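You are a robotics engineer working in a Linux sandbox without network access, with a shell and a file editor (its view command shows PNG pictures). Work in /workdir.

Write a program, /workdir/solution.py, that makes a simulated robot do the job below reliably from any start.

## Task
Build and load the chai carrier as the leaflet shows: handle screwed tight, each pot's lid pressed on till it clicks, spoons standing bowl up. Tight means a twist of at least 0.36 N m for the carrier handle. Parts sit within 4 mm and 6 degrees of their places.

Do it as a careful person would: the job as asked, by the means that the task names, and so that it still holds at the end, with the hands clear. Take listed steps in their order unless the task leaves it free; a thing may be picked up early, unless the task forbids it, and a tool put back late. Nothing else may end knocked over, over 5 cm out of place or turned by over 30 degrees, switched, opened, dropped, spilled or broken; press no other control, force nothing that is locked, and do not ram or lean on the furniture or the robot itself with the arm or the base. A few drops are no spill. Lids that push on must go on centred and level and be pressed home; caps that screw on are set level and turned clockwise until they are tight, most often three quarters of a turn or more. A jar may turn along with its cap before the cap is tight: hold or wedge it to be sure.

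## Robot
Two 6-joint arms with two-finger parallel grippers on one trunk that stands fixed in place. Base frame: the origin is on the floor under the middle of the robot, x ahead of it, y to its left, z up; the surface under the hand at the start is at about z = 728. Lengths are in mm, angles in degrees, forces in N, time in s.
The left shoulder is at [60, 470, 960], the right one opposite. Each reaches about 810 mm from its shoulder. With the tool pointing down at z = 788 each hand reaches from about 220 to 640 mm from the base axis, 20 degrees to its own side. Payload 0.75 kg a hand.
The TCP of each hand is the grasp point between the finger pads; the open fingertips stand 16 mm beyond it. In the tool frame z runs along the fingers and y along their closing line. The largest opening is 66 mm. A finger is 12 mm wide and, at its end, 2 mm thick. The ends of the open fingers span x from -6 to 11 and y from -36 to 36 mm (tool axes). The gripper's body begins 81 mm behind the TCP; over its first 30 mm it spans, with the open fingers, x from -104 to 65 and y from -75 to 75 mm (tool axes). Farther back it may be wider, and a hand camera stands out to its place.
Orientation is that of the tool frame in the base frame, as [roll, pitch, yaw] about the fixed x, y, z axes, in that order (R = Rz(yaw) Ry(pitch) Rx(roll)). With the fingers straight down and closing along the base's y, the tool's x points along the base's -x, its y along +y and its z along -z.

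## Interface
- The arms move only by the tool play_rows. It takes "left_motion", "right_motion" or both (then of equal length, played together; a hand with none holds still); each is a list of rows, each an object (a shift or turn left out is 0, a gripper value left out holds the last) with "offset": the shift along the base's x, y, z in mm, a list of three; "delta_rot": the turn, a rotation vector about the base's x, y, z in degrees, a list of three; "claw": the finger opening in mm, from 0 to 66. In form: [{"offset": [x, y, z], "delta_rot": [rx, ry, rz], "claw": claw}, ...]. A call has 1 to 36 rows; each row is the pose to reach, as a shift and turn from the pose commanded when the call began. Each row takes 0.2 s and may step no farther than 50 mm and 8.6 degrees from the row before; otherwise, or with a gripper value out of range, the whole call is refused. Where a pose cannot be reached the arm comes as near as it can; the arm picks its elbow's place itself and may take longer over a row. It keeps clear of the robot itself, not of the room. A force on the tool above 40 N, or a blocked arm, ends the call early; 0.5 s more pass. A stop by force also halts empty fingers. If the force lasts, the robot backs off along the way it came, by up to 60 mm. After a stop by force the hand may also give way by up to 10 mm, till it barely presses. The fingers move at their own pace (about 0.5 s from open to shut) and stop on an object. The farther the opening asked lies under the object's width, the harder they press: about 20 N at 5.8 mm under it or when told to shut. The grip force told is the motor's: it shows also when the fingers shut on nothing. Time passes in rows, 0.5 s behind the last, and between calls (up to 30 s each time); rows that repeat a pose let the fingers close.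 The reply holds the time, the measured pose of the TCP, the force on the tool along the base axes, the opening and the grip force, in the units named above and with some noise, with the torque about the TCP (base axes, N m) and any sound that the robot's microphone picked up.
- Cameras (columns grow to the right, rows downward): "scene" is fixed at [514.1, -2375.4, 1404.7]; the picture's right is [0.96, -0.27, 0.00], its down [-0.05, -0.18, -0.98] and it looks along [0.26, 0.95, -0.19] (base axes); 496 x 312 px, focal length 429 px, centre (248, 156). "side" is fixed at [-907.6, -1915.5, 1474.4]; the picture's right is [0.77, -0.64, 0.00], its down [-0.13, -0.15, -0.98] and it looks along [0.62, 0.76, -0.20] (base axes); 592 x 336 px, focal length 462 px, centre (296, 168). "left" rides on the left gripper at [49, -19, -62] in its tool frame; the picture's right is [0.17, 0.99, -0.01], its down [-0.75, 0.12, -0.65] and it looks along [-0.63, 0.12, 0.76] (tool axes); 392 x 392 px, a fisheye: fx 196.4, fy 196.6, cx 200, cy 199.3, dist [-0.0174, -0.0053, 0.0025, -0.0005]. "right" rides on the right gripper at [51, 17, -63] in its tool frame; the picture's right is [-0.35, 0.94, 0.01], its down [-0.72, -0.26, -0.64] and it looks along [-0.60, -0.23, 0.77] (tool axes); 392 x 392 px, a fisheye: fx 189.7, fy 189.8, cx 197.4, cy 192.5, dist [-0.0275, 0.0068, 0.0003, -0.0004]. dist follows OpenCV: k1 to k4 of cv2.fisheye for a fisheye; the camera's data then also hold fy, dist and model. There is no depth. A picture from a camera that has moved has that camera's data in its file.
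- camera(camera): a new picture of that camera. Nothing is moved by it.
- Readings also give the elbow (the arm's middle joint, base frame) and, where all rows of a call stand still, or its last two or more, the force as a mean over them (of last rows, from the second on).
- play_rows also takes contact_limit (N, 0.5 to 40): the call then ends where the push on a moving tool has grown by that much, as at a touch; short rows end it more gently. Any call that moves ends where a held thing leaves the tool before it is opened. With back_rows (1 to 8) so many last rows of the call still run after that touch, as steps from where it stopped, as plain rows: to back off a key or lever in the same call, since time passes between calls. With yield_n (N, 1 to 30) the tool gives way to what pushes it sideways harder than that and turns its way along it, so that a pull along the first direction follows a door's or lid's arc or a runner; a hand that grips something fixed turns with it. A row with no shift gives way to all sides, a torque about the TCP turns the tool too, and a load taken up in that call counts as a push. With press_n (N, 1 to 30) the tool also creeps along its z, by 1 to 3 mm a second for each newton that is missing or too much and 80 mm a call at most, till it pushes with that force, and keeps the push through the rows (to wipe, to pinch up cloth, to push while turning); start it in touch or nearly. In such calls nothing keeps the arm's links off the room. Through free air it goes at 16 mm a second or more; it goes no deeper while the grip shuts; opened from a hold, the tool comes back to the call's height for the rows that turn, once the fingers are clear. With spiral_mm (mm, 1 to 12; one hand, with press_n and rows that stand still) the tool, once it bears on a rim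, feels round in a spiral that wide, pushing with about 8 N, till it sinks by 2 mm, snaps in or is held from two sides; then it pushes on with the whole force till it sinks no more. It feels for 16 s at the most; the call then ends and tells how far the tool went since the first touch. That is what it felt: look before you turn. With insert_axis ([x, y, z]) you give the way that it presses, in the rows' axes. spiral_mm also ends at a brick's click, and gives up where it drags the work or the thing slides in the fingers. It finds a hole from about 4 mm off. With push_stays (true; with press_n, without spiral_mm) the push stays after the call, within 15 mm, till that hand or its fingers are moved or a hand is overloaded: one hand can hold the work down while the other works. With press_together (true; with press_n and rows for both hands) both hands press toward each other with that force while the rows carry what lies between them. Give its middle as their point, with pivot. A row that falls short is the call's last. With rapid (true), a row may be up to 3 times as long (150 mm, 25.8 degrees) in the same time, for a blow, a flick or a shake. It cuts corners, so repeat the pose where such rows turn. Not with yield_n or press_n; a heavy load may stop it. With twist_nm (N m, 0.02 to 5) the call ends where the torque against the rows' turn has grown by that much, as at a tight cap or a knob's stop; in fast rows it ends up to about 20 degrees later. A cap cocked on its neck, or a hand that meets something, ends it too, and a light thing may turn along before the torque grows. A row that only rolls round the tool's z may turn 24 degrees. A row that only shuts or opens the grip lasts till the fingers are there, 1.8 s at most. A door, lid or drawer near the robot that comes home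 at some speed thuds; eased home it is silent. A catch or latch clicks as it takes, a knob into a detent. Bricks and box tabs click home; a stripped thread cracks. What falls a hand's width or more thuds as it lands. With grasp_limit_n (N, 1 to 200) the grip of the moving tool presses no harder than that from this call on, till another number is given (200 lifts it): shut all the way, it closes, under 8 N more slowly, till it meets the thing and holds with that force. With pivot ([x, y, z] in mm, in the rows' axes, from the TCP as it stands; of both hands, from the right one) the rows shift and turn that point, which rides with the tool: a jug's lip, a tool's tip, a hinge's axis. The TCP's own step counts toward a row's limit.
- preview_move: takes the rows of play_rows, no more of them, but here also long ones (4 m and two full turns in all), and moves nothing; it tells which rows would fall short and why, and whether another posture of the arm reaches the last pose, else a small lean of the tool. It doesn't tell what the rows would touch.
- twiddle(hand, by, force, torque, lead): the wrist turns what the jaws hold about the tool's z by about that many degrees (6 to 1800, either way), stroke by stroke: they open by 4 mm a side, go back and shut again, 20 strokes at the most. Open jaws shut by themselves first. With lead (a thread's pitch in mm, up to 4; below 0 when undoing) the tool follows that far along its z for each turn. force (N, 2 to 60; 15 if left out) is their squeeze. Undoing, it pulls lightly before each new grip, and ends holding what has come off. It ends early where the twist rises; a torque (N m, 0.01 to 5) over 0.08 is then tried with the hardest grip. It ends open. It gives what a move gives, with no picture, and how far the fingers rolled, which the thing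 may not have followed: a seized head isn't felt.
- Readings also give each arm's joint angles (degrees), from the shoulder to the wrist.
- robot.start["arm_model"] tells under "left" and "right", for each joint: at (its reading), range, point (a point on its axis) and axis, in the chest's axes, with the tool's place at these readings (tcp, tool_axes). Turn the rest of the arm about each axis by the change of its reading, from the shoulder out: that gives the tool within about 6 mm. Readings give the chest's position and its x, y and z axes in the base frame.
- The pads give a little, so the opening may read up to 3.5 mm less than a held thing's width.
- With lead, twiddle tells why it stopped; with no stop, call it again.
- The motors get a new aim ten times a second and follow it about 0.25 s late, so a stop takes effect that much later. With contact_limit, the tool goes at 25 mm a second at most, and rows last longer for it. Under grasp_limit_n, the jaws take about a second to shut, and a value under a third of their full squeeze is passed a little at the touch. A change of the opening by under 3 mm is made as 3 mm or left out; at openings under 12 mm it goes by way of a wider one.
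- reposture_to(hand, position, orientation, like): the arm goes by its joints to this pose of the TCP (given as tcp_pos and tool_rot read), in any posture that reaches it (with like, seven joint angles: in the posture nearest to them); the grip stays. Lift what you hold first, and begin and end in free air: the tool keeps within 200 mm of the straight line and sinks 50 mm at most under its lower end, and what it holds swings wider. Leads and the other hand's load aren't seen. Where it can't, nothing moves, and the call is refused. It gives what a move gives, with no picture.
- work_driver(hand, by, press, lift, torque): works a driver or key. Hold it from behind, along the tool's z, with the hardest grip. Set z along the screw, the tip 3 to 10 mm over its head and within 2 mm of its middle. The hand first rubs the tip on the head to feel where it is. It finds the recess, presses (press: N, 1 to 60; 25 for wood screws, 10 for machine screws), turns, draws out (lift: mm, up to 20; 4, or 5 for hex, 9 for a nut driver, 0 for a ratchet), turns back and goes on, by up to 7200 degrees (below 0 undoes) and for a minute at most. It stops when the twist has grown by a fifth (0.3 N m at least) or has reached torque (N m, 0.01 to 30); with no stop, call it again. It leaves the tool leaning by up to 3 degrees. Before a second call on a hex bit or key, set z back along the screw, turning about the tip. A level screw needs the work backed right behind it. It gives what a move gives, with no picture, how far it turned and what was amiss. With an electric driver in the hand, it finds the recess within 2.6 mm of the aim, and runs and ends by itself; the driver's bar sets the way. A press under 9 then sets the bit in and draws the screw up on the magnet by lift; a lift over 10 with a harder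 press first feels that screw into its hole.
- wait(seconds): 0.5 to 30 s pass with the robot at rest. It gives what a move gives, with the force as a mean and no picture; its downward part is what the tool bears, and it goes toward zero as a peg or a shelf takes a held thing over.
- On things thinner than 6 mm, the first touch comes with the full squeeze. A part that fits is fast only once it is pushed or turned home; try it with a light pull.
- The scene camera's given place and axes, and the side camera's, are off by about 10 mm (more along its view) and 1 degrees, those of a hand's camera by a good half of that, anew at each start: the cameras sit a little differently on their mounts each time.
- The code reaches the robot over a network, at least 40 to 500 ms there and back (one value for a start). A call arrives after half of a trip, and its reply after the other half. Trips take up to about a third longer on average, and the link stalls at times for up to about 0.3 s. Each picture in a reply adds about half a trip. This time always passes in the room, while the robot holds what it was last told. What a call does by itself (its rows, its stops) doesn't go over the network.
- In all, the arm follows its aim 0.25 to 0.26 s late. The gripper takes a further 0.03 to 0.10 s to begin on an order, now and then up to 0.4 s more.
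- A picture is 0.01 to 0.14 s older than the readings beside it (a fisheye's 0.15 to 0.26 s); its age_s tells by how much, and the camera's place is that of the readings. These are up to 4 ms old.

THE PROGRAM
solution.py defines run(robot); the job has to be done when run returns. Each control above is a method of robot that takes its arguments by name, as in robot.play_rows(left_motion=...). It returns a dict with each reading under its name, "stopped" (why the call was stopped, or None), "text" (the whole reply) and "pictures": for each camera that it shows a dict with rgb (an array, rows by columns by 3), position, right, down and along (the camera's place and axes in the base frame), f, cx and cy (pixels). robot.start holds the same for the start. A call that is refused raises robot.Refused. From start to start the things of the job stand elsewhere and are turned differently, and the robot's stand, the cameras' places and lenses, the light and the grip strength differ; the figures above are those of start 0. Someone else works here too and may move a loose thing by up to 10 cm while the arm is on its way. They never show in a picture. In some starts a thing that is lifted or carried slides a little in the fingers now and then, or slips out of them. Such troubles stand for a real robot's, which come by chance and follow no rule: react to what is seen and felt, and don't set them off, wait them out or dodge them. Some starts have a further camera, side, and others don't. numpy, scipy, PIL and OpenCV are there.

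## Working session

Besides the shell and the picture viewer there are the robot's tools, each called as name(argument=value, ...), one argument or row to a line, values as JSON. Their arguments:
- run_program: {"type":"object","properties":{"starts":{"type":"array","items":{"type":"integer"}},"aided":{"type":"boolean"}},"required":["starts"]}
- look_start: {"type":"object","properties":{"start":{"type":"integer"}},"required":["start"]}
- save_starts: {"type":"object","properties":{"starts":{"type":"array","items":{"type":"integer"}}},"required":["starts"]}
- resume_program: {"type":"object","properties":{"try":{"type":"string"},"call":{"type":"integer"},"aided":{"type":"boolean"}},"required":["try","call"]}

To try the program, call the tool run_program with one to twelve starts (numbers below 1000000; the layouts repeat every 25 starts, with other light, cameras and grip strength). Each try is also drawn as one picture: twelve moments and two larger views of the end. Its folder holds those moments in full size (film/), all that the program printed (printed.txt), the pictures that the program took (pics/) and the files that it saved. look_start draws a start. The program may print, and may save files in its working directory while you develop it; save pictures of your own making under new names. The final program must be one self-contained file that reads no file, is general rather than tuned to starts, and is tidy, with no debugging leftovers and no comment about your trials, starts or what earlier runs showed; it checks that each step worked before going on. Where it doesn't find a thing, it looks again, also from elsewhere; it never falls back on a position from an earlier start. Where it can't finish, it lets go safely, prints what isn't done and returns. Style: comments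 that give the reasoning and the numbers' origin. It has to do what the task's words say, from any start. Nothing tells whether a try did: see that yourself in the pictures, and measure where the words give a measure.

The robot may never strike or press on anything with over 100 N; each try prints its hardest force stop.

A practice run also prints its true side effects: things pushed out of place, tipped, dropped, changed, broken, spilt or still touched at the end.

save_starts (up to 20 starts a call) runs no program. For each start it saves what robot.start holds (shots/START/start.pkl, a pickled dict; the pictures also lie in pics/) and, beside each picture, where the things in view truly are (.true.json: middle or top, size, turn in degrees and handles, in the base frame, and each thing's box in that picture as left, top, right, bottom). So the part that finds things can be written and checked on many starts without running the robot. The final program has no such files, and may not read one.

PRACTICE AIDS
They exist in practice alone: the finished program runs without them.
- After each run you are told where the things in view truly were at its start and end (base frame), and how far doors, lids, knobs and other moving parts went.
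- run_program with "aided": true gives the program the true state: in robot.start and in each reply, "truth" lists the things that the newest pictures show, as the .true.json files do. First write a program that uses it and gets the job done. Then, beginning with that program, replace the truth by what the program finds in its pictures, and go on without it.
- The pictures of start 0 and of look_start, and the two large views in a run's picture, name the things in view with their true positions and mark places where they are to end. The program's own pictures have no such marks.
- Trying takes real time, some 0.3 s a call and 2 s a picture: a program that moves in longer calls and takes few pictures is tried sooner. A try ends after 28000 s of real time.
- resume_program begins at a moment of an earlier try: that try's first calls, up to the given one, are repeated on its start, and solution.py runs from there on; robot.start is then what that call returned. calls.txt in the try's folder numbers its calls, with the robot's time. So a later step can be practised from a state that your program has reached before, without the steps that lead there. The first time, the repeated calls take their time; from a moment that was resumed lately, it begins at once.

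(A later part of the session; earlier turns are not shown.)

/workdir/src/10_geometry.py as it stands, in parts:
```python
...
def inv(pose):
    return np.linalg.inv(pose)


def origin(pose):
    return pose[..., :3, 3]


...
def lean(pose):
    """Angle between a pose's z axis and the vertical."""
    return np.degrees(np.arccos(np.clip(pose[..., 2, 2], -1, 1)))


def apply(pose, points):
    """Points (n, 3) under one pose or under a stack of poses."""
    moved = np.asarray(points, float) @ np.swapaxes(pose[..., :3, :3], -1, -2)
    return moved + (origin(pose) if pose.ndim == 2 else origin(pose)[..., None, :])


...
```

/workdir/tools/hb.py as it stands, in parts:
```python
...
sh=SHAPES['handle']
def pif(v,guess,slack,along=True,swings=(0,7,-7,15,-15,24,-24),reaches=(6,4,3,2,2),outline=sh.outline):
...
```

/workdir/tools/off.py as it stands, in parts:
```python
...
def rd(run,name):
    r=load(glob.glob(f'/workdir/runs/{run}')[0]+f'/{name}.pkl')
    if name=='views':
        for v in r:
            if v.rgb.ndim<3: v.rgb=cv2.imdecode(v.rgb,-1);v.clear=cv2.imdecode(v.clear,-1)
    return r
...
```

View /workdir/view/a.png

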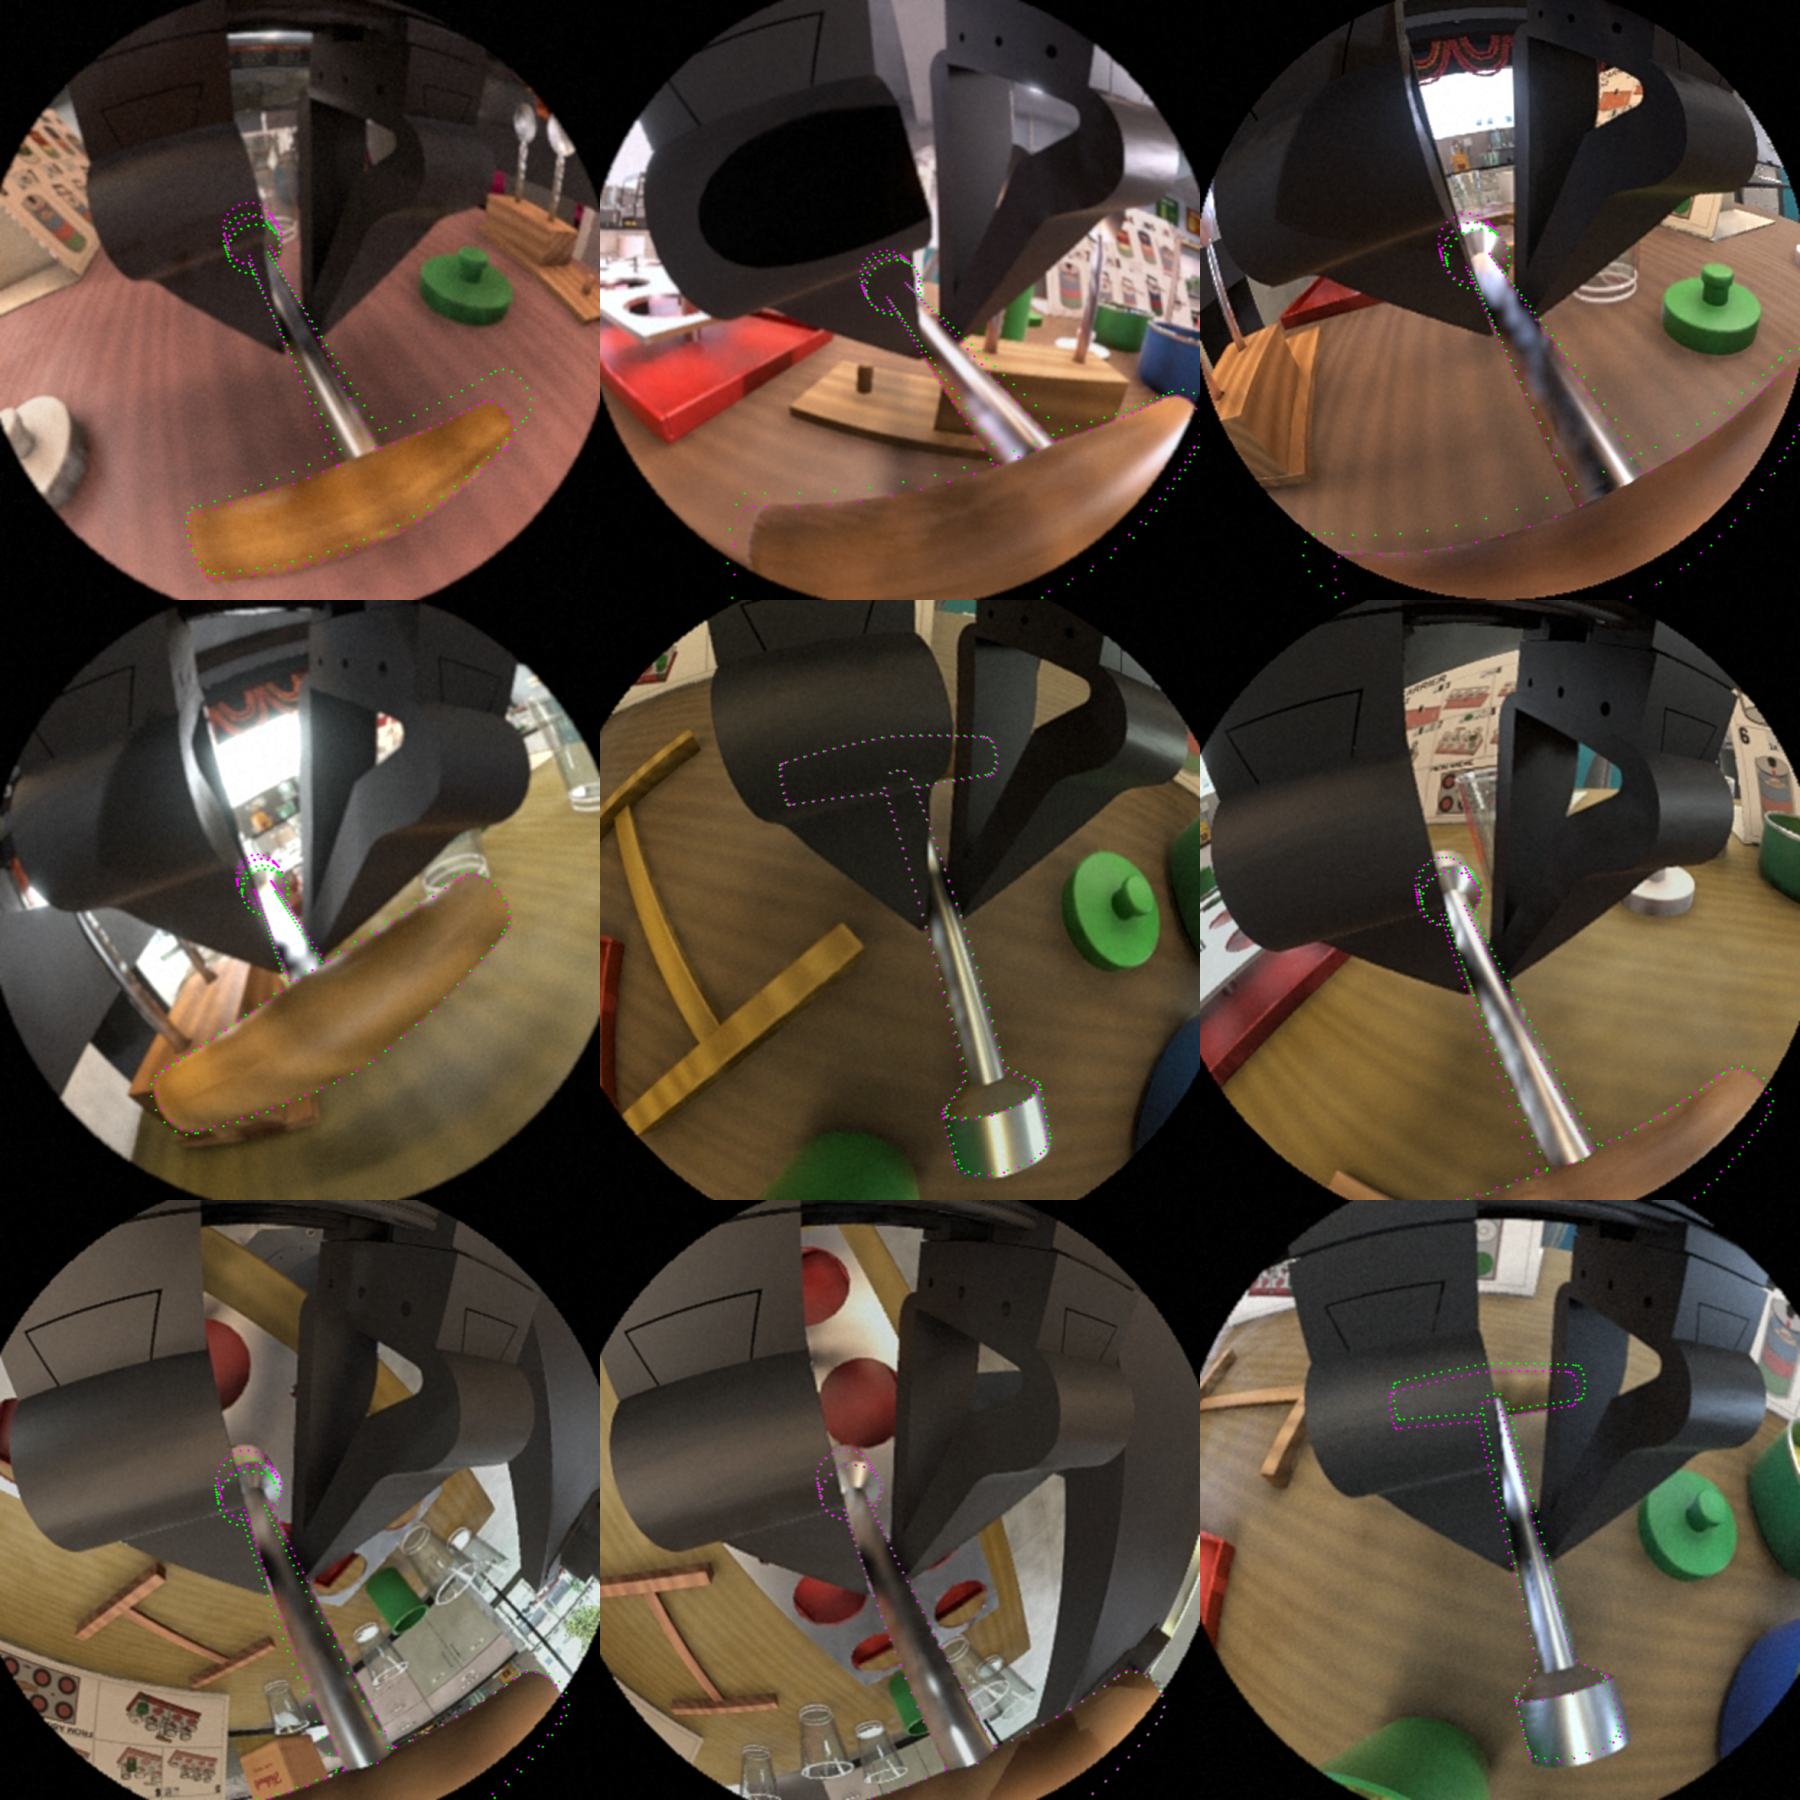

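```bash
cd /workdir/tools && cat > x.py <<'E'
import sys;sys.argv=sys.argv[:1]
from hb import *
prev=None
kw=dict(slack=(1.5,1,1,3,8,3),reaches=(10,7,5,3,2,2))
for i,(run,k,v,p,h,t,b) in enumerate(B):
    if run<'040': continue
    if prev and prev[0]==run and np.allclose(inv(v.tool)@p,prev[1],atol=1e-3): p=v.tool@prev[2]
    f=pif(v,p,**kw);P=f.pose;prev=(run,inv(v.tool)@h,inv(v.tool)@P)
    if lean(P)<5 and b and t[0]['foot_top_z'][0]>b[0]['foot_top_z'][0]+55:
        R=[(r[0],*r[3]) for r in rd(run,'rec')];c=[r for r in R if r[0]=='carrier' and r[1]==k]
        if not c: continue
        off=origin(c[0][3])-b[0]['centre']
        print(i,run[9:],'d foot',np.round(origin(P)-origin(h),1),'mid err old',np.round((apply(h,sh.middle)-t[0]['centre']-off)[:2],1),'new',np.round((apply(P,sh.middle)-t[0]['centre']-off)[:2],1),'lean %.1f %.1f'%(lean(h),lean(P)),t[0]['tilt'])
E
python3 x.py
```

```text
20 0 d foot [-0.8 -0.3  0.5] mid err old [ 4.6 -1.6] new [ 3.  -0.7] lean 2.5 3.8 2
23 0 d foot [ 0.5 -1.6  1.9] mid err old [ 3.3 -3.5] new [1.1 0.2] lean 2.0 2.9 3
25 151 d foot [ 4.3 -2.4  0.2] mid err old [-0.1  0.4] new [ 0.3 -0.4] lean 2.6 1.0 2
26 151 d foot [ 5.6 -3.7 -0.8] mid err old [-2.1  2.4] new [0.4 0.5] lean 2.1 1.3 2
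27 151 d foot [ 5.6 -3.9 -0.7] mid err old [-1.5  2. ] new [1.  0.1] lean 2.4 1.2 1
28 151 d foot [ 4.6 -3.   0.3] mid err old [-1.4  1.5] new [ 0.8 -0.2] lean 0.7 1.7 3
32 151 d foot [-1.3  2.4  1.2] mid err old [ 4.  -5.4] new [0.6 0.6] lean 0.9 4.3 4
34 152 d foot [ 2.2 -2.   2.5] mid err old [ 2.9 -2.9] new [ 4.2 -3.8] lean 2.8 3.9 1
35 152 d foot [ 3.3 -2.5  2.1] mid err old [ 4.2 -1.1] new [ 5.8 -2.1] lean 0.6 1.5 2
36 152 d foot [3.3 0.  2.9] mid err old [ 4.  -1.9] new [ 5.9 -2.2] lean 2.1 2.3 1
37 152 d foot [ 3.4 -0.8  2.6] mid err old [ 2.  -0.4] new [ 3.9 -1.1] lean 1.7 2.5 2
39 153 d foot [ 1.4  0.8 -2.4] mid err old [-0.   0.5] new [1.5 1.5] lean 0.3 0.5 0
41 154 d foot [0.3 0.5 1. ] mid err old [ 2.4 -0.8] new [0.8 0.4] lean 2.5 1.2 1
43 170 d foot [ 1.3 -1.3  3.1] mid err old [ 2.4 -0.9] new [1.9 0.4] lean 1.0 2.7 2
45 156 d foot [-2.1  1.  -0. ] mid err old [1.6 1.6] new [0.6 2.2] lean 0.2 1.0 1
47 157 d foot [ 0.1 -0.   0.1] mid err old [1.3 0.1] new [1.4 0. ] lean 0.9 0.8 1
49 159 d foot [-0.  -0.1  0. ] mid err old [ 1.6 -1.8] new [ 1.7 -1.7] lean 0.8 0.9 1
51 161 d foot [ 0.   0.1 -0.1] mid err old [ 1.1 -0.3] new [ 0.8 -0.2] lean 0.7 0.7 0
53 162 d foot [ 0.8 -0.6 -0.8] mid err old [ 2.5 -0.3] new [ 4.3 -1.1] lean 0.9 0.9 2
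55 63 d foot [-0.   0.  -0.1] mid err old [0.6 0.5] new [0.5 0.6] lean 0.5 0.6 0
57 159 d foot [ 0.  0. -0.] mid err old [ 2.2 -0.3] new [ 2.2 -0.3] lean 0.7 0.7 1
59 164 d foot [-2.1 -1.   2. ] mid err old [-0.8  0.6] new [0.9 1.2] lean 3.0 4.1 3
60 164 d foot [-2.2 -0.8  2. ] mid err old [-0.1 -0.3] new [1.3 0.3] lean 1.0 3.9 3
62 165 d foot [-0.4  0.6 -0.3] mid err old [2.  0.4] new [1.8 0.7] lean 0.8 0.9 1
64 166 d foot [ 0.3 -0.  -0.5] mid err old [0.7 0.7] new [2.2 1. ] lean 0.5 1.5 0
66 167 d foot [ 0.1 -0.3  0. ] mid err old [0.2 1.1] new [0.2 0.9] lean 0.4 0.5 0
68 168 d foot [-0.   0.2 -0.1] mid err old [0.9 0.1] new [0.7 0.2] lean 0.3 0.4 0
71 169 d foot [-0. -0.  0.] mid err old [1.2 0.4] new [1.2 0.4] lean 0.7 0.7 1
73 63 d foot [-0.   0.  -0.1] mid err old [1.8 0.1] new [1.8 0.2] lean 0.6 0.6 1
75 166 d foot [ 0.1 -0.5  0.5] mid err old [1.  2.3] new [1.6 0.7] lean 1.6 0.7 0
77 167 d foot [ 0.  -0.1 -0.1] mid err old [1.4 0.1] new [ 1.5 -0.1] lean 0.3 0.3 1
79 171 d foot [-0.3  0.1  0.5] mid err old [ 1.9 -1.5] new [ 0.3 -1.4] lean 0.9 1.8 2
81 172 d foot [-0.1 -0.   0.1] mid err old [ 2.4 -0.8] new [ 2.4 -0.7] lean 0.8 0.9 0
82 172 d foot [ 0.  -0.1 -0. ] mid err old [ 2.2 -0.9] new [ 2.3 -0.9] lean 1.1 1.2 1
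85 172 d foot [ 0. -0.  0.] mid err old [ 0.8 -1.2] new [ 0.8 -1.3] lean 0.7 0.7 1
87 174 d foot [-0.2  0.3 -0.1] mid err old [ 2.  -1.3] new [ 1.9 -1.1] lean 1.1 0.9 1
89 177 d foot [ 0.1 -0.1  0. ] mid err old [2.1 0.8] new [2.1 0.8] lean 0.9 0.9 1
90 177 d foot [ 0.1 -0.   0. ] mid err old [1.1 0.5] new [1.1 0.5] lean 0.9 1.0 1
91 177 d foot [0. 0. 0.] mid err old [ 0.8 -0.5] new [ 0.8 -0.5] lean 1.1 1.1 1
92 177 d foot [ 0.1 -0.   0.1] mid err old [ 2.5 -1.7] new [ 2.4 -1.8] lean 0.8 0.7 0
93 177 d foot [ 0. -0.  0.] mid err old [ 2.  -1.7] new [ 1.9 -1.8] lean 0.4 0.4 1
97 177 d foot [ 0.1  0.1 -0. ] mid err old [2.3 0.3] new [2.2 0.6] lean 0.2 0.3 1
99 188 d foot [-0.  -0.   0.1] mid err old [ 2.4 -1.5] new [ 2.3 -1.5] lean 1.0 0.9 0
101 193 d foot [ 0.   0.  -0.1] mid err old [ 0.8 -0.3] new [ 0.7 -0.2] lean 0.2 0.3 0
103 175 d foot [ 0.1 -0.4  0.2] mid err old [0.8 1.2] new [1.  0.8] lean 1.4 1.4 0
105 176 d foot [-0.8  0.9  0.1] mid err old [ 0.9 -0.6] new [ 0.5 -0.2] lean 1.6 2.1 2
107 178 d foot [-0.  -0.1  0.3] mid err old [1.5 0.7] new [1.4 0.6] lean 0.4 0.3 0
109 179 d foot [0.1 0.  0.2] mid err old [ 0.9 -0. ] new [1.5 0.5] lean 4.0 4.6 4
113 180 d foot [-0.1  1.2 -2.2] mid err old [ 1.5 -1. ] new [ 1.5 -2.2] lean 0.9 1.5 1
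118 181 d foot [-0.2  0.1 -0.7] mid err old [1.3 2.3] new [0.6 3. ] lean 1.1 0.9 1
120 182 d foot [ 0.2 -0.1  0. ] mid err old [1.2 0.8] new [1.2 0.7] lean 0.7 0.7 1
122 183 d foot [-18.2 -19.7  -3.4] mid err old [10.  11.1] new [ 2.  -0.6] lean 11.6 1.8 1
130 184 d foot [-0.1 -0.  -0. ] mid err old [ 0.4 -0.5] new [ 0.4 -0.4] lean 0.5 0.5 0
132 185 d foot [-0. -0.  0.] mid err old [1.9 0.1] new [1.9 0.1] lean 0.6 0.6 0
134 186 d foot [-0.4  0.2  0.3] mid err old [ 1.5 -1.8] new [ 0.7 -1.6] lean 0.3 0.1 1
138 187 d foot [-0.1  0.1 -0.1] mid err old [ 2.2 -1.2] new [ 2.  -0.9] lean 0.9 1.1 1
```

```bash
cd /workdir && for d in runs/04[5-9]* runs/050*; do awk '/PLAN handle/{h=1} /PLAN (plate|glass)/{h=0} h&&/ down /{print}' $d/printed.txt | sed "s/array//g; s/  */ /g; s|^|${d#runs/} |" | cut -c1-110; done; cat src/50_room.py
```

```text
046_start0 [248/71] down False [-2.8 0.8 6.6] [(([-2.4, -8.2]), 54.0, 4)]
046_start0 [292/81] down True [ 1.2 -0.8 0.3] [(([-2.9, -1.2]), 47.0, 3)]
046_start151 [232/67] down False [ 2.4 -2.2 8.8] [(([2., 1.]), 56.0, 1)]
046_start151 [243/68] down False [ 2.3 -2.7 9.7] [(([4.1, 2.9]), 56.0, 0)]
046_start151 [289/81] down True [ 0.6 -0.9 0.7] [(([-6.1, -2.9]), 47.0, 5)]
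046_start152 [252/73] down False [-0.6 3.2 5.6] [(([-5.5, -3.3]), 56.0, 0)]
046_start152 [262/74] down False [0.6 2.7 5.8] [(([-4.4, -2.4]), 56.0, 0)]
046_start152 [270/76] down True [-0.6 0. -2.9] [(([-0., 0.]), 47.0, 0)]
046_start153 [239/72] down True [ 0.6 -0.4 -2.6] [(([ 0., -0.]), 47.0, 0)]
046_start154 [256/73] down True [ 1.5 -0.7 -1.6] [(([0., 0.]), 47.0, 0)]
046_start170 [251/71] down True [ 1.3 -1.2 -1.7] [(([0., 0.]), 47.0, 0)]
047_start156 [254/75] down True [1.1 0.9 1.6] [(([0., 0.]), 47.0, 0)]
047_start157 [232/68] down True [ 0.3 -0.6 0.8] [(([0., 0.]), 47.0, 0)]
047_start159 [251/72] down True [-0.4 0.5 -0. ] [(([-1.9, -2.1]), 47.0, 2)]
047_start161 [288/91] down True [0.7 0.7 0.5] [(([-0., 0.]), 47.0, 0)]
047_start162 [252/76] down True [0.2 0.3 0.7] [(([-2.5, -1.4]), 47.0, 2)]
047_start63 [242/70] down True [-0.2 0.3 -0.4] [(([0., 0.]), 47.0, 0)]
048_start159 [232/66] down True [-0.6 -2.2 -1.4] [(([0., 0.]), 47.0, 0)]
048_start164 [240/69] down True [-0.3 -1.6 -2.2] [(([0., 0.]), 47.0, 0)]
048_start165 [239/68] down True [ 1. -0.2 0.9] [(([0., 0.]), 46.0, 0)]
048_start166 [396/119] down True [1. 0.7 0.8] [(([-0., 0.]), 47.0, 0)]
048_start167 [238/72] down True [-0.5 0.3 0.4] [(([0., 0.]), 47.0, 0)]
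048_start168 [244/72] down True [0.7 0.3 0. ] [(([-0., 0.]), 47.0, 0)]
048_start169 [245/73] down True [ 0.9 0.1 -0.8] [(([0., 0.]), 47.0, 0)]
048_start63 [227/69] down True [ 1.7 0.2 -0.6] [(([0., 0.]), 47.0, 0)]
049_start166 [247/72] down True [1.4 0.2 0.7] [(([2. , 0.9]), 47.0, 2)]
049_start167 [242/71] down True [0.8 0.4 0.3] [(([0., 0.]), 47.0, 0)]
049_start171 [255/72] down True [ 0.9 -1. -0.1] [(([0., 0.]), 47.0, 0)]
049_start172 [325/101] down True [-0.6 -0.4 -0.7] [(([0., 0.]), 47.0, 0)]
049_start174 [226/69] down True [0.4 0. 1. ] [(([-0., 0.]), 47.0, 0)]
049_start177 [248/72] down False [0.7 0.4 0.3] [(([-0., -0.]), 47.0, 0)]
049_start177 [259/74] down False [0.1 0.9 0.5] [(([-0., 0.]), 47.0, 0)]
049_start177 [270/76] down False [-0.1 0.4 -0.9] [(([0., 0.]), 47.0, 0)]
049_start177 [329/90] down True [0.8 0.4 0.1] [(([0., 0.]), 47.0, 0)]
049_start188 [246/74] down True [ 1.6 -0.8 -0.8] [(([-0., 0.]), 47.0, 0)]
049_start193 [243/69] down True [-0.1 -0.4 -0.7] [(([-0., 0.]), 47.0, 0)]
050_start175 [271/79] down True [ 1.2 -0.2 0.5] [(([0., 0.]), 47.0, 0)]
050_start176 [239/67] down True [ 2.8 0.2 -0.8] [(([0., 0.]), 46.0, 0)]
050_start178 [244/73] down True [ 0.5 -0.1 -0.3] [(([-0., 0.]), 47.0, 0)]
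050_start179 [230/69] down True [ 0.7 0.2 -0.6] [(([0., 0.]), 47.0, 0)]
050_start180 [248/72] down True [-0.2 -1.1 -1.1] [(([-0., 0.]), 47.0, 0)]
050_start181 [273/82] down True [1.1 0.3 1.6] [(([-1. , 0.1]), 47.0, 0)]
050_start182 [238/69] down True [ 0.6 -0.4 -0.5] [(([0., 1.]), 47.0, 0)]
050_start183 [249/70] down True [ 0.7 0.1 -6. ] [(([15.6, -4.2]), 41.0, 13)]
050_start184 [340/106] down True [ 0.9 0.6 -1.1] [(([0., 0.]), 47.0, 0)]
050_start185 [245/71] down True [ 1.4 0.2 -0.2] [(([-0., 0.]), 47.0, 0)]
050_start186 [247/75] down True [ 0.9 -0.5 0.3] [(([0., 0.]), 47.0, 0)]
050_start187 [278/84] down True [0.4 0.8 1.3] [(([-2.5, -1.4]), 47.0, 2)]
# --------------------------------------------------------------------------------------
# What stands where, and ways through it.
# --------------------------------------------------------------------------------------
# The rest of the hand in tool axes, as convex pieces (from the task's figures and from
# pictures of one hand by the other): the fingers' rail, the wrist, the bracket on its back.
HAND_BODY = [box((-30, 25), (-75, 75), (-76, -102)), box((-32, 28), (-30, 30), (-100, -215)),
             box((-115, -30), (-23, 23), (-88, -137))]
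CAMERA_BODY = box((-14, 14), (-14, 14), (3, -20))  # in the camera's axes
# The robot's own deck, where rows are cut short: it ends at x = 180 and z = 840.
DECK = np.vstack([rod([x, -600, 820], [x, 600, 820], 21, 15) for x in (160, 125)]
                 + [spheres(box([100], (-470, 470), [860]), 70)])
# A way leaves each of its ends by one of these steps aside, and then by one of the rises.
SIDESTEPS = [0 * Z, *[far * heading(angle) + 15 * Z for far in (35, 75) for angle in range(0, 360, 45)]]
KEPT_LEVEL = ("pot", "plate")  # one would spill, the other swing in the fingers
RISES = (0, 50, 100, 160, 220)
RESERVE = 2.5  # room that a plan leaves, since a grip never comes out quite as planned


def hand_pieces(arm):
    return HAND_BODY + [apply(arm.told_mount, CAMERA_BODY)]


def clearance(poses, pieces, obstacles, floor=-np.inf):
    """Least gap between the convex pieces, at each of the poses, and the spheres or the
    floor. Gaps over 30 mm are not told apart."""
    if len(poses) > 300:  # in lots, to spare memory
        return np.concatenate([clearance(lot, pieces, obstacles, floor)
                               for lot in np.array_split(poses, len(poses) // 300 + 1)])
    gap = np.full(len(poses), 30.0)
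    for piece in pieces if len(poses) else []:
        corners = apply(poses, piece)
        gap = np.minimum(gap, corners[..., 2].min(1) - floor)
        reach = obstacles[:, 3:] + 30
        near = obstacles[np.all((obstacles[:, :3] + reach > corners.min((0, 1)))
                                & (obstacles[:, :3] - reach < corners.max((0, 1))), 1)]
        apart = cdist(corners.mean(1), near[:, :3]) - near[:, 3] - norm(piece - piece.mean(0)).max()
        i, j = np.nonzero(apart < gap[:, None])
        local = np.einsum("nij,ni->nj", poses[i, :3, :3], near[j, :3] - origin(poses)[i])
        faces = faces_of(piece)
        np.minimum.at(gap, i, (local @ faces[:, :3].T + faces[:, 3]).max(1) - near[j, 3])
    return gap


class Room:
    """The table and everything on it, as spheres that the hands keep away from."""

    def __init__(self, robot):
        self.arms = [Arm(robot, "left"), Arm(robot, "right")]
        self.arms[1].partner, self.arms[0].partner = self.arms
        self.table = TABLE_ABOUT
        # Till the table has been surveyed, nothing goes lower than the tallest part stands.
        self.floor = TABLE_ABOUT + 160
        self.centre = None  # the spot of the table where the ring plate lay
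        self.ground = None  # the sides of the patch of table that the parts stood on
        self.things, self.fixtures = [], [DECK]
        self.wanted = dict(STOCK)  # how many of each thing there have to be
        self.homes = {}  # where the things stood that are moved only for a while
        self.in_work = None  # the thing that was handled last
        self.failed = []  # tool poses at which something went wrong
        self.reserve = RESERVE

    def all(self, name):
        return [thing for thing in self.things if thing.name == name]

    def one(self, name):
        if not self.all(name):
            raise Trouble(f"the {name} is nowhere to be seen")
        return self.all(name)[0]

    def loose(self, name):
        return [thing for thing in self.all(name) if thing.seat is None]

    def carrier(self):
        return [thing for thing in self.things if thing.seat is not None or thing.kind == "base"]

    def top_of_carrier(self):
        return self.one("plate" if any(thing.kind == "plate" for thing in self.carrier()) else "base")

    def nearest_arm(self, point):
        return min(self.arms, key=lambda arm: norm(origin(arm.shoulder) - point))

    def resting(self, but=None):
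        return [thing for thing in self.things if thing not in (but, *[arm.held for arm in self.arms])]

    def obstacles(self, ignore=()):
        return np.vstack([t.spheres() for t in self.resting() if t not in ignore] + self.fixtures)

    def body_of(self, arm):
        """An arm's hand, forearm and load, as an obstacle to the other arm."""
        wrist = apply(arm.pose, -HAND * Z)
        hand = [(a + b) / 2 for piece in hand_pieces(arm) for i, a in enumerate(piece) for b in piece[i:]]
        parts = [spheres(apply(arm.pose, np.vstack(finger_pieces(arm.width) + hand)), 12),
                 rod(apply(arm.pose, -70 * Z), wrist, 35, 25), rod(wrist, arm.reply[arm.side + "_elbow"], 45, 40)]
        if arm.held:
            arm.held.pose = arm.pose @ arm.in_hand
            parts.append(arm.held.spheres())
        return np.vstack(parts)

    def home(self, arm):
        """Out to the arm's own side, high over the table and out of the other's way."""
        return arm.solve(aimed(origin(arm.nominal) + [300, -60 * arm.sign, 50], -12 * arm.sign, 10))[0]

    def raised(self, arm, q, rise):
        """The way straight up from a posture, drawn in toward the shoulder where it must be."""
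        pose = arm.true_pose(q)
        for back in (0, 0.3, 0.6, 1.0) if rise else ():
            path = arm.straight(shift(rise * (Z - back * heading(arm.outward(origin(pose))))) @ pose, q, 20)
            if path is not None:
                return path
        return []

    def route(self, arm, goal):
        """Motor angles that lead to a posture without touching anything, or None."""
        pieces = finger_pieces(arm.width) + hand_pieces(arm)
        if arm.held:
            pieces += [apply(arm.in_hand, piece) for piece in arm.held.shape.pieces]
        ends, other = arm.true_pose(np.array([arm.q, goal])), self.body_of(arm.partner)
        other[:, 3] += max(clearance(ends, pieces, other).min() - 12, 0)  # a wide berth, if the ends allow
        obstacles = np.vstack([self.obstacles(), other])
        end_gaps = clearance(ends, pieces, obstacles, self.floor)
        if end_gaps[1] < -3:
            return None
        # Should these sag on a long way, their far edges drop by up to 80 and 40 mm.
        far = arm.held and np.abs(goal - arm.q).max() > 25
        wanted_rise = {"plate": 160, "rest": 100}.get(arm.held.kind, 0) if far else 0

        def lack(path):
            """How much of its safe distance a path lacks at the worst; 1 is a touch."""
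            path = np.array(path)
            poses = arm.true_pose(np.vstack([path, (path[1:] + path[:-1]) / 2]))
            if np.abs(np.diff(path, axis=0)).max(initial=0) > 31 or self.spills(arm, poses):
                return np.inf
            # 22 mm allows for sag and cut corners; near the ends, what they leave will do.
            away = cdist(origin(poses), origin(ends))
            need = np.minimum(22, (np.minimum(end_gaps - 2, 10) + 0.12 * np.maximum(away - 40, 0)).min(1))
            # Away from the ends, stay over the glasses too: one may have been moved.
            aside = cdist(origin(poses)[:, :2], origin(ends)[:, :2]).min(1)
            floor = np.maximum(self.floor, self.table + 80 * (aside > 80))
            return max(0, ((need - clearance(poses, pieces, obstacles, floor)) / np.maximum(need, 5)).max())

        def exits(q, steps):
            """The best way out to each height."""
            legs = [[q] + leg for step in steps
                    for leg in [arm.straight(shift(step) @ arm.true_pose(q), q, 12)] if leg]
            legs = [leg for leg in legs if lack(leg) < 0.6] or [[q]]
            return [min((leg + self.raised(arm, leg[-1], rise) for leg in legs), key=lack) for rise in RISES]

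        best = (0.6, None)
        for steps, via in ((SIDESTEPS[:1], []), (SIDESTEPS, []), (SIDESTEPS, [self.home(arm)])):
            if not via:
                lasts = exits(goal, steps)
                pairs = [(first, last[::-1], min(up, down)) for up, first in zip(RISES, exits(arm.q, steps))
                         for down, last in zip(RISES, lasts)]
            for path, last, rise in sorted(pairs, key=lambda pair: len(pair[0] + pair[1])):
                for q in via + last[:1]:
                    path = path + self.sweep(arm, path[-1], q)
                path = path + last[1:]
                best = min(best, (max(lack(path), (wanted_rise - rise) / 300), path[1:]), key=lambda pair: pair[0])
                if best[0] < 0.1:
                    return best[1]
        note('tight route', best[0])  #DEV
        return best[1]

    def spills(self, arm, poses):
        return arm.held and arm.held.kind in KEPT_LEVEL and \
            lean(poses @ arm.in_hand).max() > lean(arm.pose @ arm.in_hand) + 12

    def sweep(self, arm, start, goal):
        """Evenly from one posture to another, with what is held kept level if it has to be."""
        count = int(np.max(np.abs(goal - start) / [3.5, 3.5, 4.5, 7, 6, 7])) + 1
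        path = np.linspace(start, goal, count + 1)[1:]
        if arm.held and arm.held.kind in KEPT_LEVEL:
            ups = np.linspace(*axis_of(arm.true_pose(np.array([start, goal])) @ arm.in_hand), count + 1)[1:]
            for q, up in zip(path, unit(ups)):
                wrist = arm.true_pose(q) @ shift(-HAND * Z)
                righting = np.degrees(np.cross(axis_of(wrist @ arm.in_hand), up)) @ wrist[:3, :3]
                upright, ok = arm.solve(wrist @ twist(np.r_[0, 0, 0, righting]) @ shift(HAND * Z))
                if ok:
                    q[:] = upright
        return list(path)

    def travel(self, arm, goal):
        path = self.route(arm, goal)
        if path is None:
            self.failed.append(arm.true_pose(goal))
            raise Trouble(f"no free way for the {arm.side} arm")
        arm.extra_trail *= 0.7
        stopped = arm.follow(path)
        if stopped:
            raise Trouble(f"the {arm.side} arm was stopped on its way: {stopped}")
        miss = untwist(inv(arm.true_pose(goal)) @ arm.pose)
        arm.command_known &= norm(miss[:3]) < 6 and norm(miss[3:]) < 1  # what friction can explain
        arm.fix_command()
        if norm(origin(arm.pose) - origin(arm.true_pose(goal))) > 14:
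            raise Trouble(f"the {arm.side} arm is held up at {origin(arm.pose).round()}")

    def is_parked(self, arm):
        return norm(origin(arm.pose) - origin(arm.true_pose(self.home(arm)))) < 30

    def park(self, arm):
        if not self.is_parked(arm):
            self.travel(arm, self.home(arm))

    def look_at(self, arm, point, swing=0, tilt=5, away=210):
        """Take a picture of a spot, from about `away` with the least tilt that the arm can
        reach. Gives it in a list, which is empty if there is no way there."""
        if not arm.partner.held:
            self.park(arm.partner)
        for more in (0, 50, 100):
            tilts = np.arange(tilt, 62, 4.0)
            q, ok = arm.solve(aimed(point, arm.outward(point) + swing, tilts)
                              @ shift(np.outer(away + more + tilts, [0.08, 0, -1])))
            for goal in q[ok][:4:3]:
                pose, pieces = arm.true_pose(goal[None]), finger_pieces(arm.width) + hand_pieces(arm)
                obstacles = np.vstack([self.obstacles(), self.body_of(arm.partner) + [0, 0, 0, 18]])
                if clearance(pose, pieces, obstacles, self.floor) > 12 and self.route(arm, goal) is not None:
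                    try:
                        self.travel(arm, goal)
                    except Trouble as trouble:  # a picture from where it has got to may do as well
                        print(f"On the way to look: {trouble}.")
                    return [arm.look()]
        return []
```

```bash
cd /workdir && cat runs/04[5-9]*/printed.txt runs/050*/printed.txt | grep -E "^(Trouble with|While|On the way)" | sed 's/^Trouble with [^:]*: //; s/[0-9.]* mm//; s/\[.*\]//' | sort | uniq -c | sort -rn; cat src/20_arm.py | sed -n 60,219p
```

```text
     15 no hand can get at the rest.
      8 no hand can get at the spoon.
      6 the spoon is not where it should be.
      5 the glass is not where it should be.
      5 no hand can get at the glass.
      4 the handle cannot be placed as it is held.
      4 the green pot is not where it should be.
      4 While clearing the left hand: the plate cannot be placed as it is held.
      4 While clearing the left hand: the left arm cannot reach .
      3 the spoon cannot be placed as it is held.
      3 the sleeve is not where it should be.
      3 the right arm cannot reach .
      3 the handle is not where it should be.
      3 the carrier is not where it was.
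      3 no hand can get at the handle.
      2 the green pot cannot be placed as it is held.
      2 While clearing the right hand: the spoon cannot be placed as it is held.
      2 While clearing the right hand: the rest cannot be placed as it is held.
      2 While clearing the right hand: the handle cannot be placed as it is held.
      2 While clearing the right hand: something is in the way of the spoon.
      2 While clearing the left hand: the rest cannot be placed as it is held.
      1 the white pot is not where it should be.
      1 the white lid does not click home.
      1 the spoon does not go into its place.
      1 the sleeve cannot be placed as it is held.
      1 the right arm was stopped on its way: row 19 (row 19: the arm would meet the other arm; short by  and 0.0 degrees).
      1 the rest has slipped out of the fingers.
      1 the rest cannot be placed as it is held.
      1 the plate has slipped out of the fingers.
      1 the plate cannot be placed as it is held.
      1 the left arm cannot reach .
      1 the handle does not sit in its place.
      1 the fingers met something on their way to the sleeve.
      1 the fingers closed to  on the glass.
      1 the carrier has not come along.
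      1 something is in the way of the rest.
      1 no loose white lid is to be seen.
      1 no loose handle is to be seen.
      1 no hand can get at the white pot.
      1 no hand can get at the white lid.
      1 no free way for the left arm.
      1 While clearing the right hand: the spoon is not where it should be.
      1 While clearing the left hand: something is in the way of the plate.
        start = robot.start
        self.nominal = shift(np.add(start["arm_model"][side]["point"][1], start["chest position"]))
        # What calibration corrects: the shoulder's place, the joints' zeros, the camera.
        self.shoulder, self.zeros = self.nominal, np.zeros(6)
        self.heard = ""  # the sounds during this arm's moves
        self.read(start)
        self.told_mount = inv(self.reading) @ told_pose(start["pictures"][side])
        self.mount, self.mount_firmness = self.told_mount, None
        self.extra_trail = np.zeros((2, 6))
        self.guess_command()
        self.lens_radius = self.grey = None
        self.held = self.in_hand = self.held_width = None  # the thing in the fingers, its pose and width there
        self.taken_from = self.taken_at = None  # its pose and the hand's when it was taken

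    def read(self, reply):
        self.reply = reply
        self.heard += reply.get("heard") or ""
        self.reading = shift(reply[self.side + "_tcp_pos"])
        self.reading[:3, :3] = Rotation.from_euler(
            "xyz", reply[self.side + "_tool_rot"], degrees=True).as_matrix()
        self.width = reply[self.side + "_gripper_width"]
        # The told joint angles come in tenths of a degree, a millimetre at the hand.
        self.q = backward(self.nominal, self.reading)[0]

    def true_pose(self, q):
        return forward(self.shoulder, q + self.zeros)

    @property
    def pose(self):
        return self.true_pose(self.q)

    def solve(self, pose):
        """Motor angles for true poses, and whether each is within reach."""
        q, far = backward(self.shoulder, pose)
        q = q - self.zeros
        return q, (far < WRIST_REACH) & np.all((q > JOINT_LOW) & (q < JOINT_HIGH), -1)

    def outward(self, point):
        return bearing(point - origin(self.shoulder))

    def play(self, commands, claw=None, **options):
        """Send commanded poses as rows. Tells why the robot stopped early, if it did."""
        poses = [self.command]
        for pose in commands:  # split what exceeds a row's 50 mm or 8.6 degrees
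            last, step = poses[-1], untwist(inv(poses[-1]) @ pose)
            parts = int(max(norm(step[:3]) / 48, norm(step[3:]) / 8.2)) + 1
            poses += [between(last, pose, (i + 1) / parts) for i in range(parts)]
        for first in range(1, len(poses), 20):  # 20 rows turn less than half a turn
            chunk, rows = poses[first:first + 20], []
            for pose in chunk:
                rows.append({"offset": (origin(pose) - origin(self.command)).tolist(),
                             "delta_rot": untwist(pose @ inv(self.command))[3:].tolist()})
                if claw is not None:
                    rows[-1]["claw"] = float(np.clip(claw, 0, WIDE_OPEN))
            self.read(self.robot.play_rows(**{self.side + "_motion": rows}, **options))
            self.command = chunk[-1]
            short = [text for key, text in self.reply.items() if "out of reach" in key]
            for arm in (self, self.partner) if self.reply["stopped"] or short else ():
                arm.guess_command()
            if self.held and self.width < 0.55 * self.held_width:
                raise Trouble(f"the {self.let_go().name} has slipped out of the fingers")
            if self.reply["stopped"] or short:
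                return self.reply["stopped"] or short[0]
        return None

    def let_go(self):
        """Count the held thing as standing on its own from now on."""
        thing, self.held = self.held, None
        thing.pose = self.pose @ self.in_hand
        return thing

    def guess_command(self):
        """Rows count from the commanded pose, which is not told. At the start and after a
        stop of either arm it lies about where the arm stands, less its sag."""
        self.command = forward(self.nominal, self.q - trails(self.q).mean(0))
        self.command_known = False
        self.sense = np.zeros(6)  # the way each joint moved last
        self.effort = 0.0

    def fix_command(self):
        """Make the commanded pose known again by naming it outright."""
        if self.command_known:
            return
        angles = Rotation.from_matrix(self.command[:3, :3]).as_euler("xyz", degrees=True)
        try:
            self.read(self.robot.reposture_to(
                hand=self.side, position=origin(self.command).tolist(), orientation=angles.tolist(),
                like=list(self.reply[self.side + "_joint angles"])))
        except self.robot.Refused:
            return
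        self.command_known = not self.reply["stopped"]

    def aim(self):
        return backward(self.nominal, self.command)[0]

    def follow(self, path, effort=0.0, **options):
        """Go along motor angles, each joint aimed ahead by what it is going to trail, and
        by `effort` more. A joint that need not move keeps its aim; nor is it turned back
        through its whole friction for a trifle."""
        self.fix_command()
        at, aim, aims = self.q.copy(), self.aim() - self.effort, []
        for q in path:
            moves = np.abs(q - at + 0.03 * self.sense) > 0.07
            self.sense[moves] = np.sign(q - at)[moves]
            at[moves] = q[moves]
            aim = np.where(moves, at - np.choose(self.sense > 0, trails(q) + self.extra_trail), aim)
            aims.append(aim + effort)
        self.effort = effort
        # One more row at the end: the arm follows a quarter of a second late.
        return self.play(forward(self.nominal, aims + aims[-1:]), **options)

    def straight(self, goal, start=None, step=25.0):
        """Motor angles along a straight line to a pose, or None where that leaves the reach."""
        path = [self.q if start is None else start]
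        begin = self.true_pose(path[0])
        way = untwist(inv(begin) @ goal)
        count = int(max(norm(way[:3]) / step, norm(way[3:]) / min(step / 2, 6))) + 1
        for i in range(count):
            q, ok = self.solve(begin @ twist(way * (i + 1) / count))
            if not ok or np.abs(q - path[-1]).max() > 30:
                return None
            path.append(q)
        return path[1:]

    def move(self, goal, step=25.0, **options):
        """Straight to a pose, `step` mm to a row."""
        path = self.straight(goal, step=step)
        if path is None:
            raise Trouble(f"the {self.side} arm cannot reach {origin(goal).round()}")
        return self.follow(path, **options)

    def settle(self, goal, within=0.7, tries=5):
        """In free air: repeat a move till the readings say that the hand is there. The
        motors' aims come in steps, so each try lands anew within about 0.6 mm."""
        wanted = self.solve(goal)[0]
        for _ in range(tries):
            miss, asked = origin(self.pose) - origin(goal), wanted - self.q
            if norm(miss[:2]) < within and abs(miss[2]) < within + 1:
                break
            self.move(goal, step=12.0)
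            # Friction differs from place to place: allow for most of what was missed here.
            learnt = 0.5 * np.clip(self.q - wanted, -0.4, 0.4) * np.array([asked < -0.1, asked > 0.1])
            self.extra_trail = np.clip(self.extra_trail + learnt, -0.7, 0.7)

    def grip(self, opening, **options):
        self.play([self.command] * 2, claw=opening, **options)
        return self.width

    def strength(self):
        """How hard the empty fingers can squeeze."""
        opening = self.width
        self.grip(0, grasp_limit_n=200)
        force = self.reply[self.side + "_grip_force"]
        self.grip(opening)
        return force

    def look(self):
        return View(self, self.robot.camera(camera=self.side)["pictures"][self.side])
```

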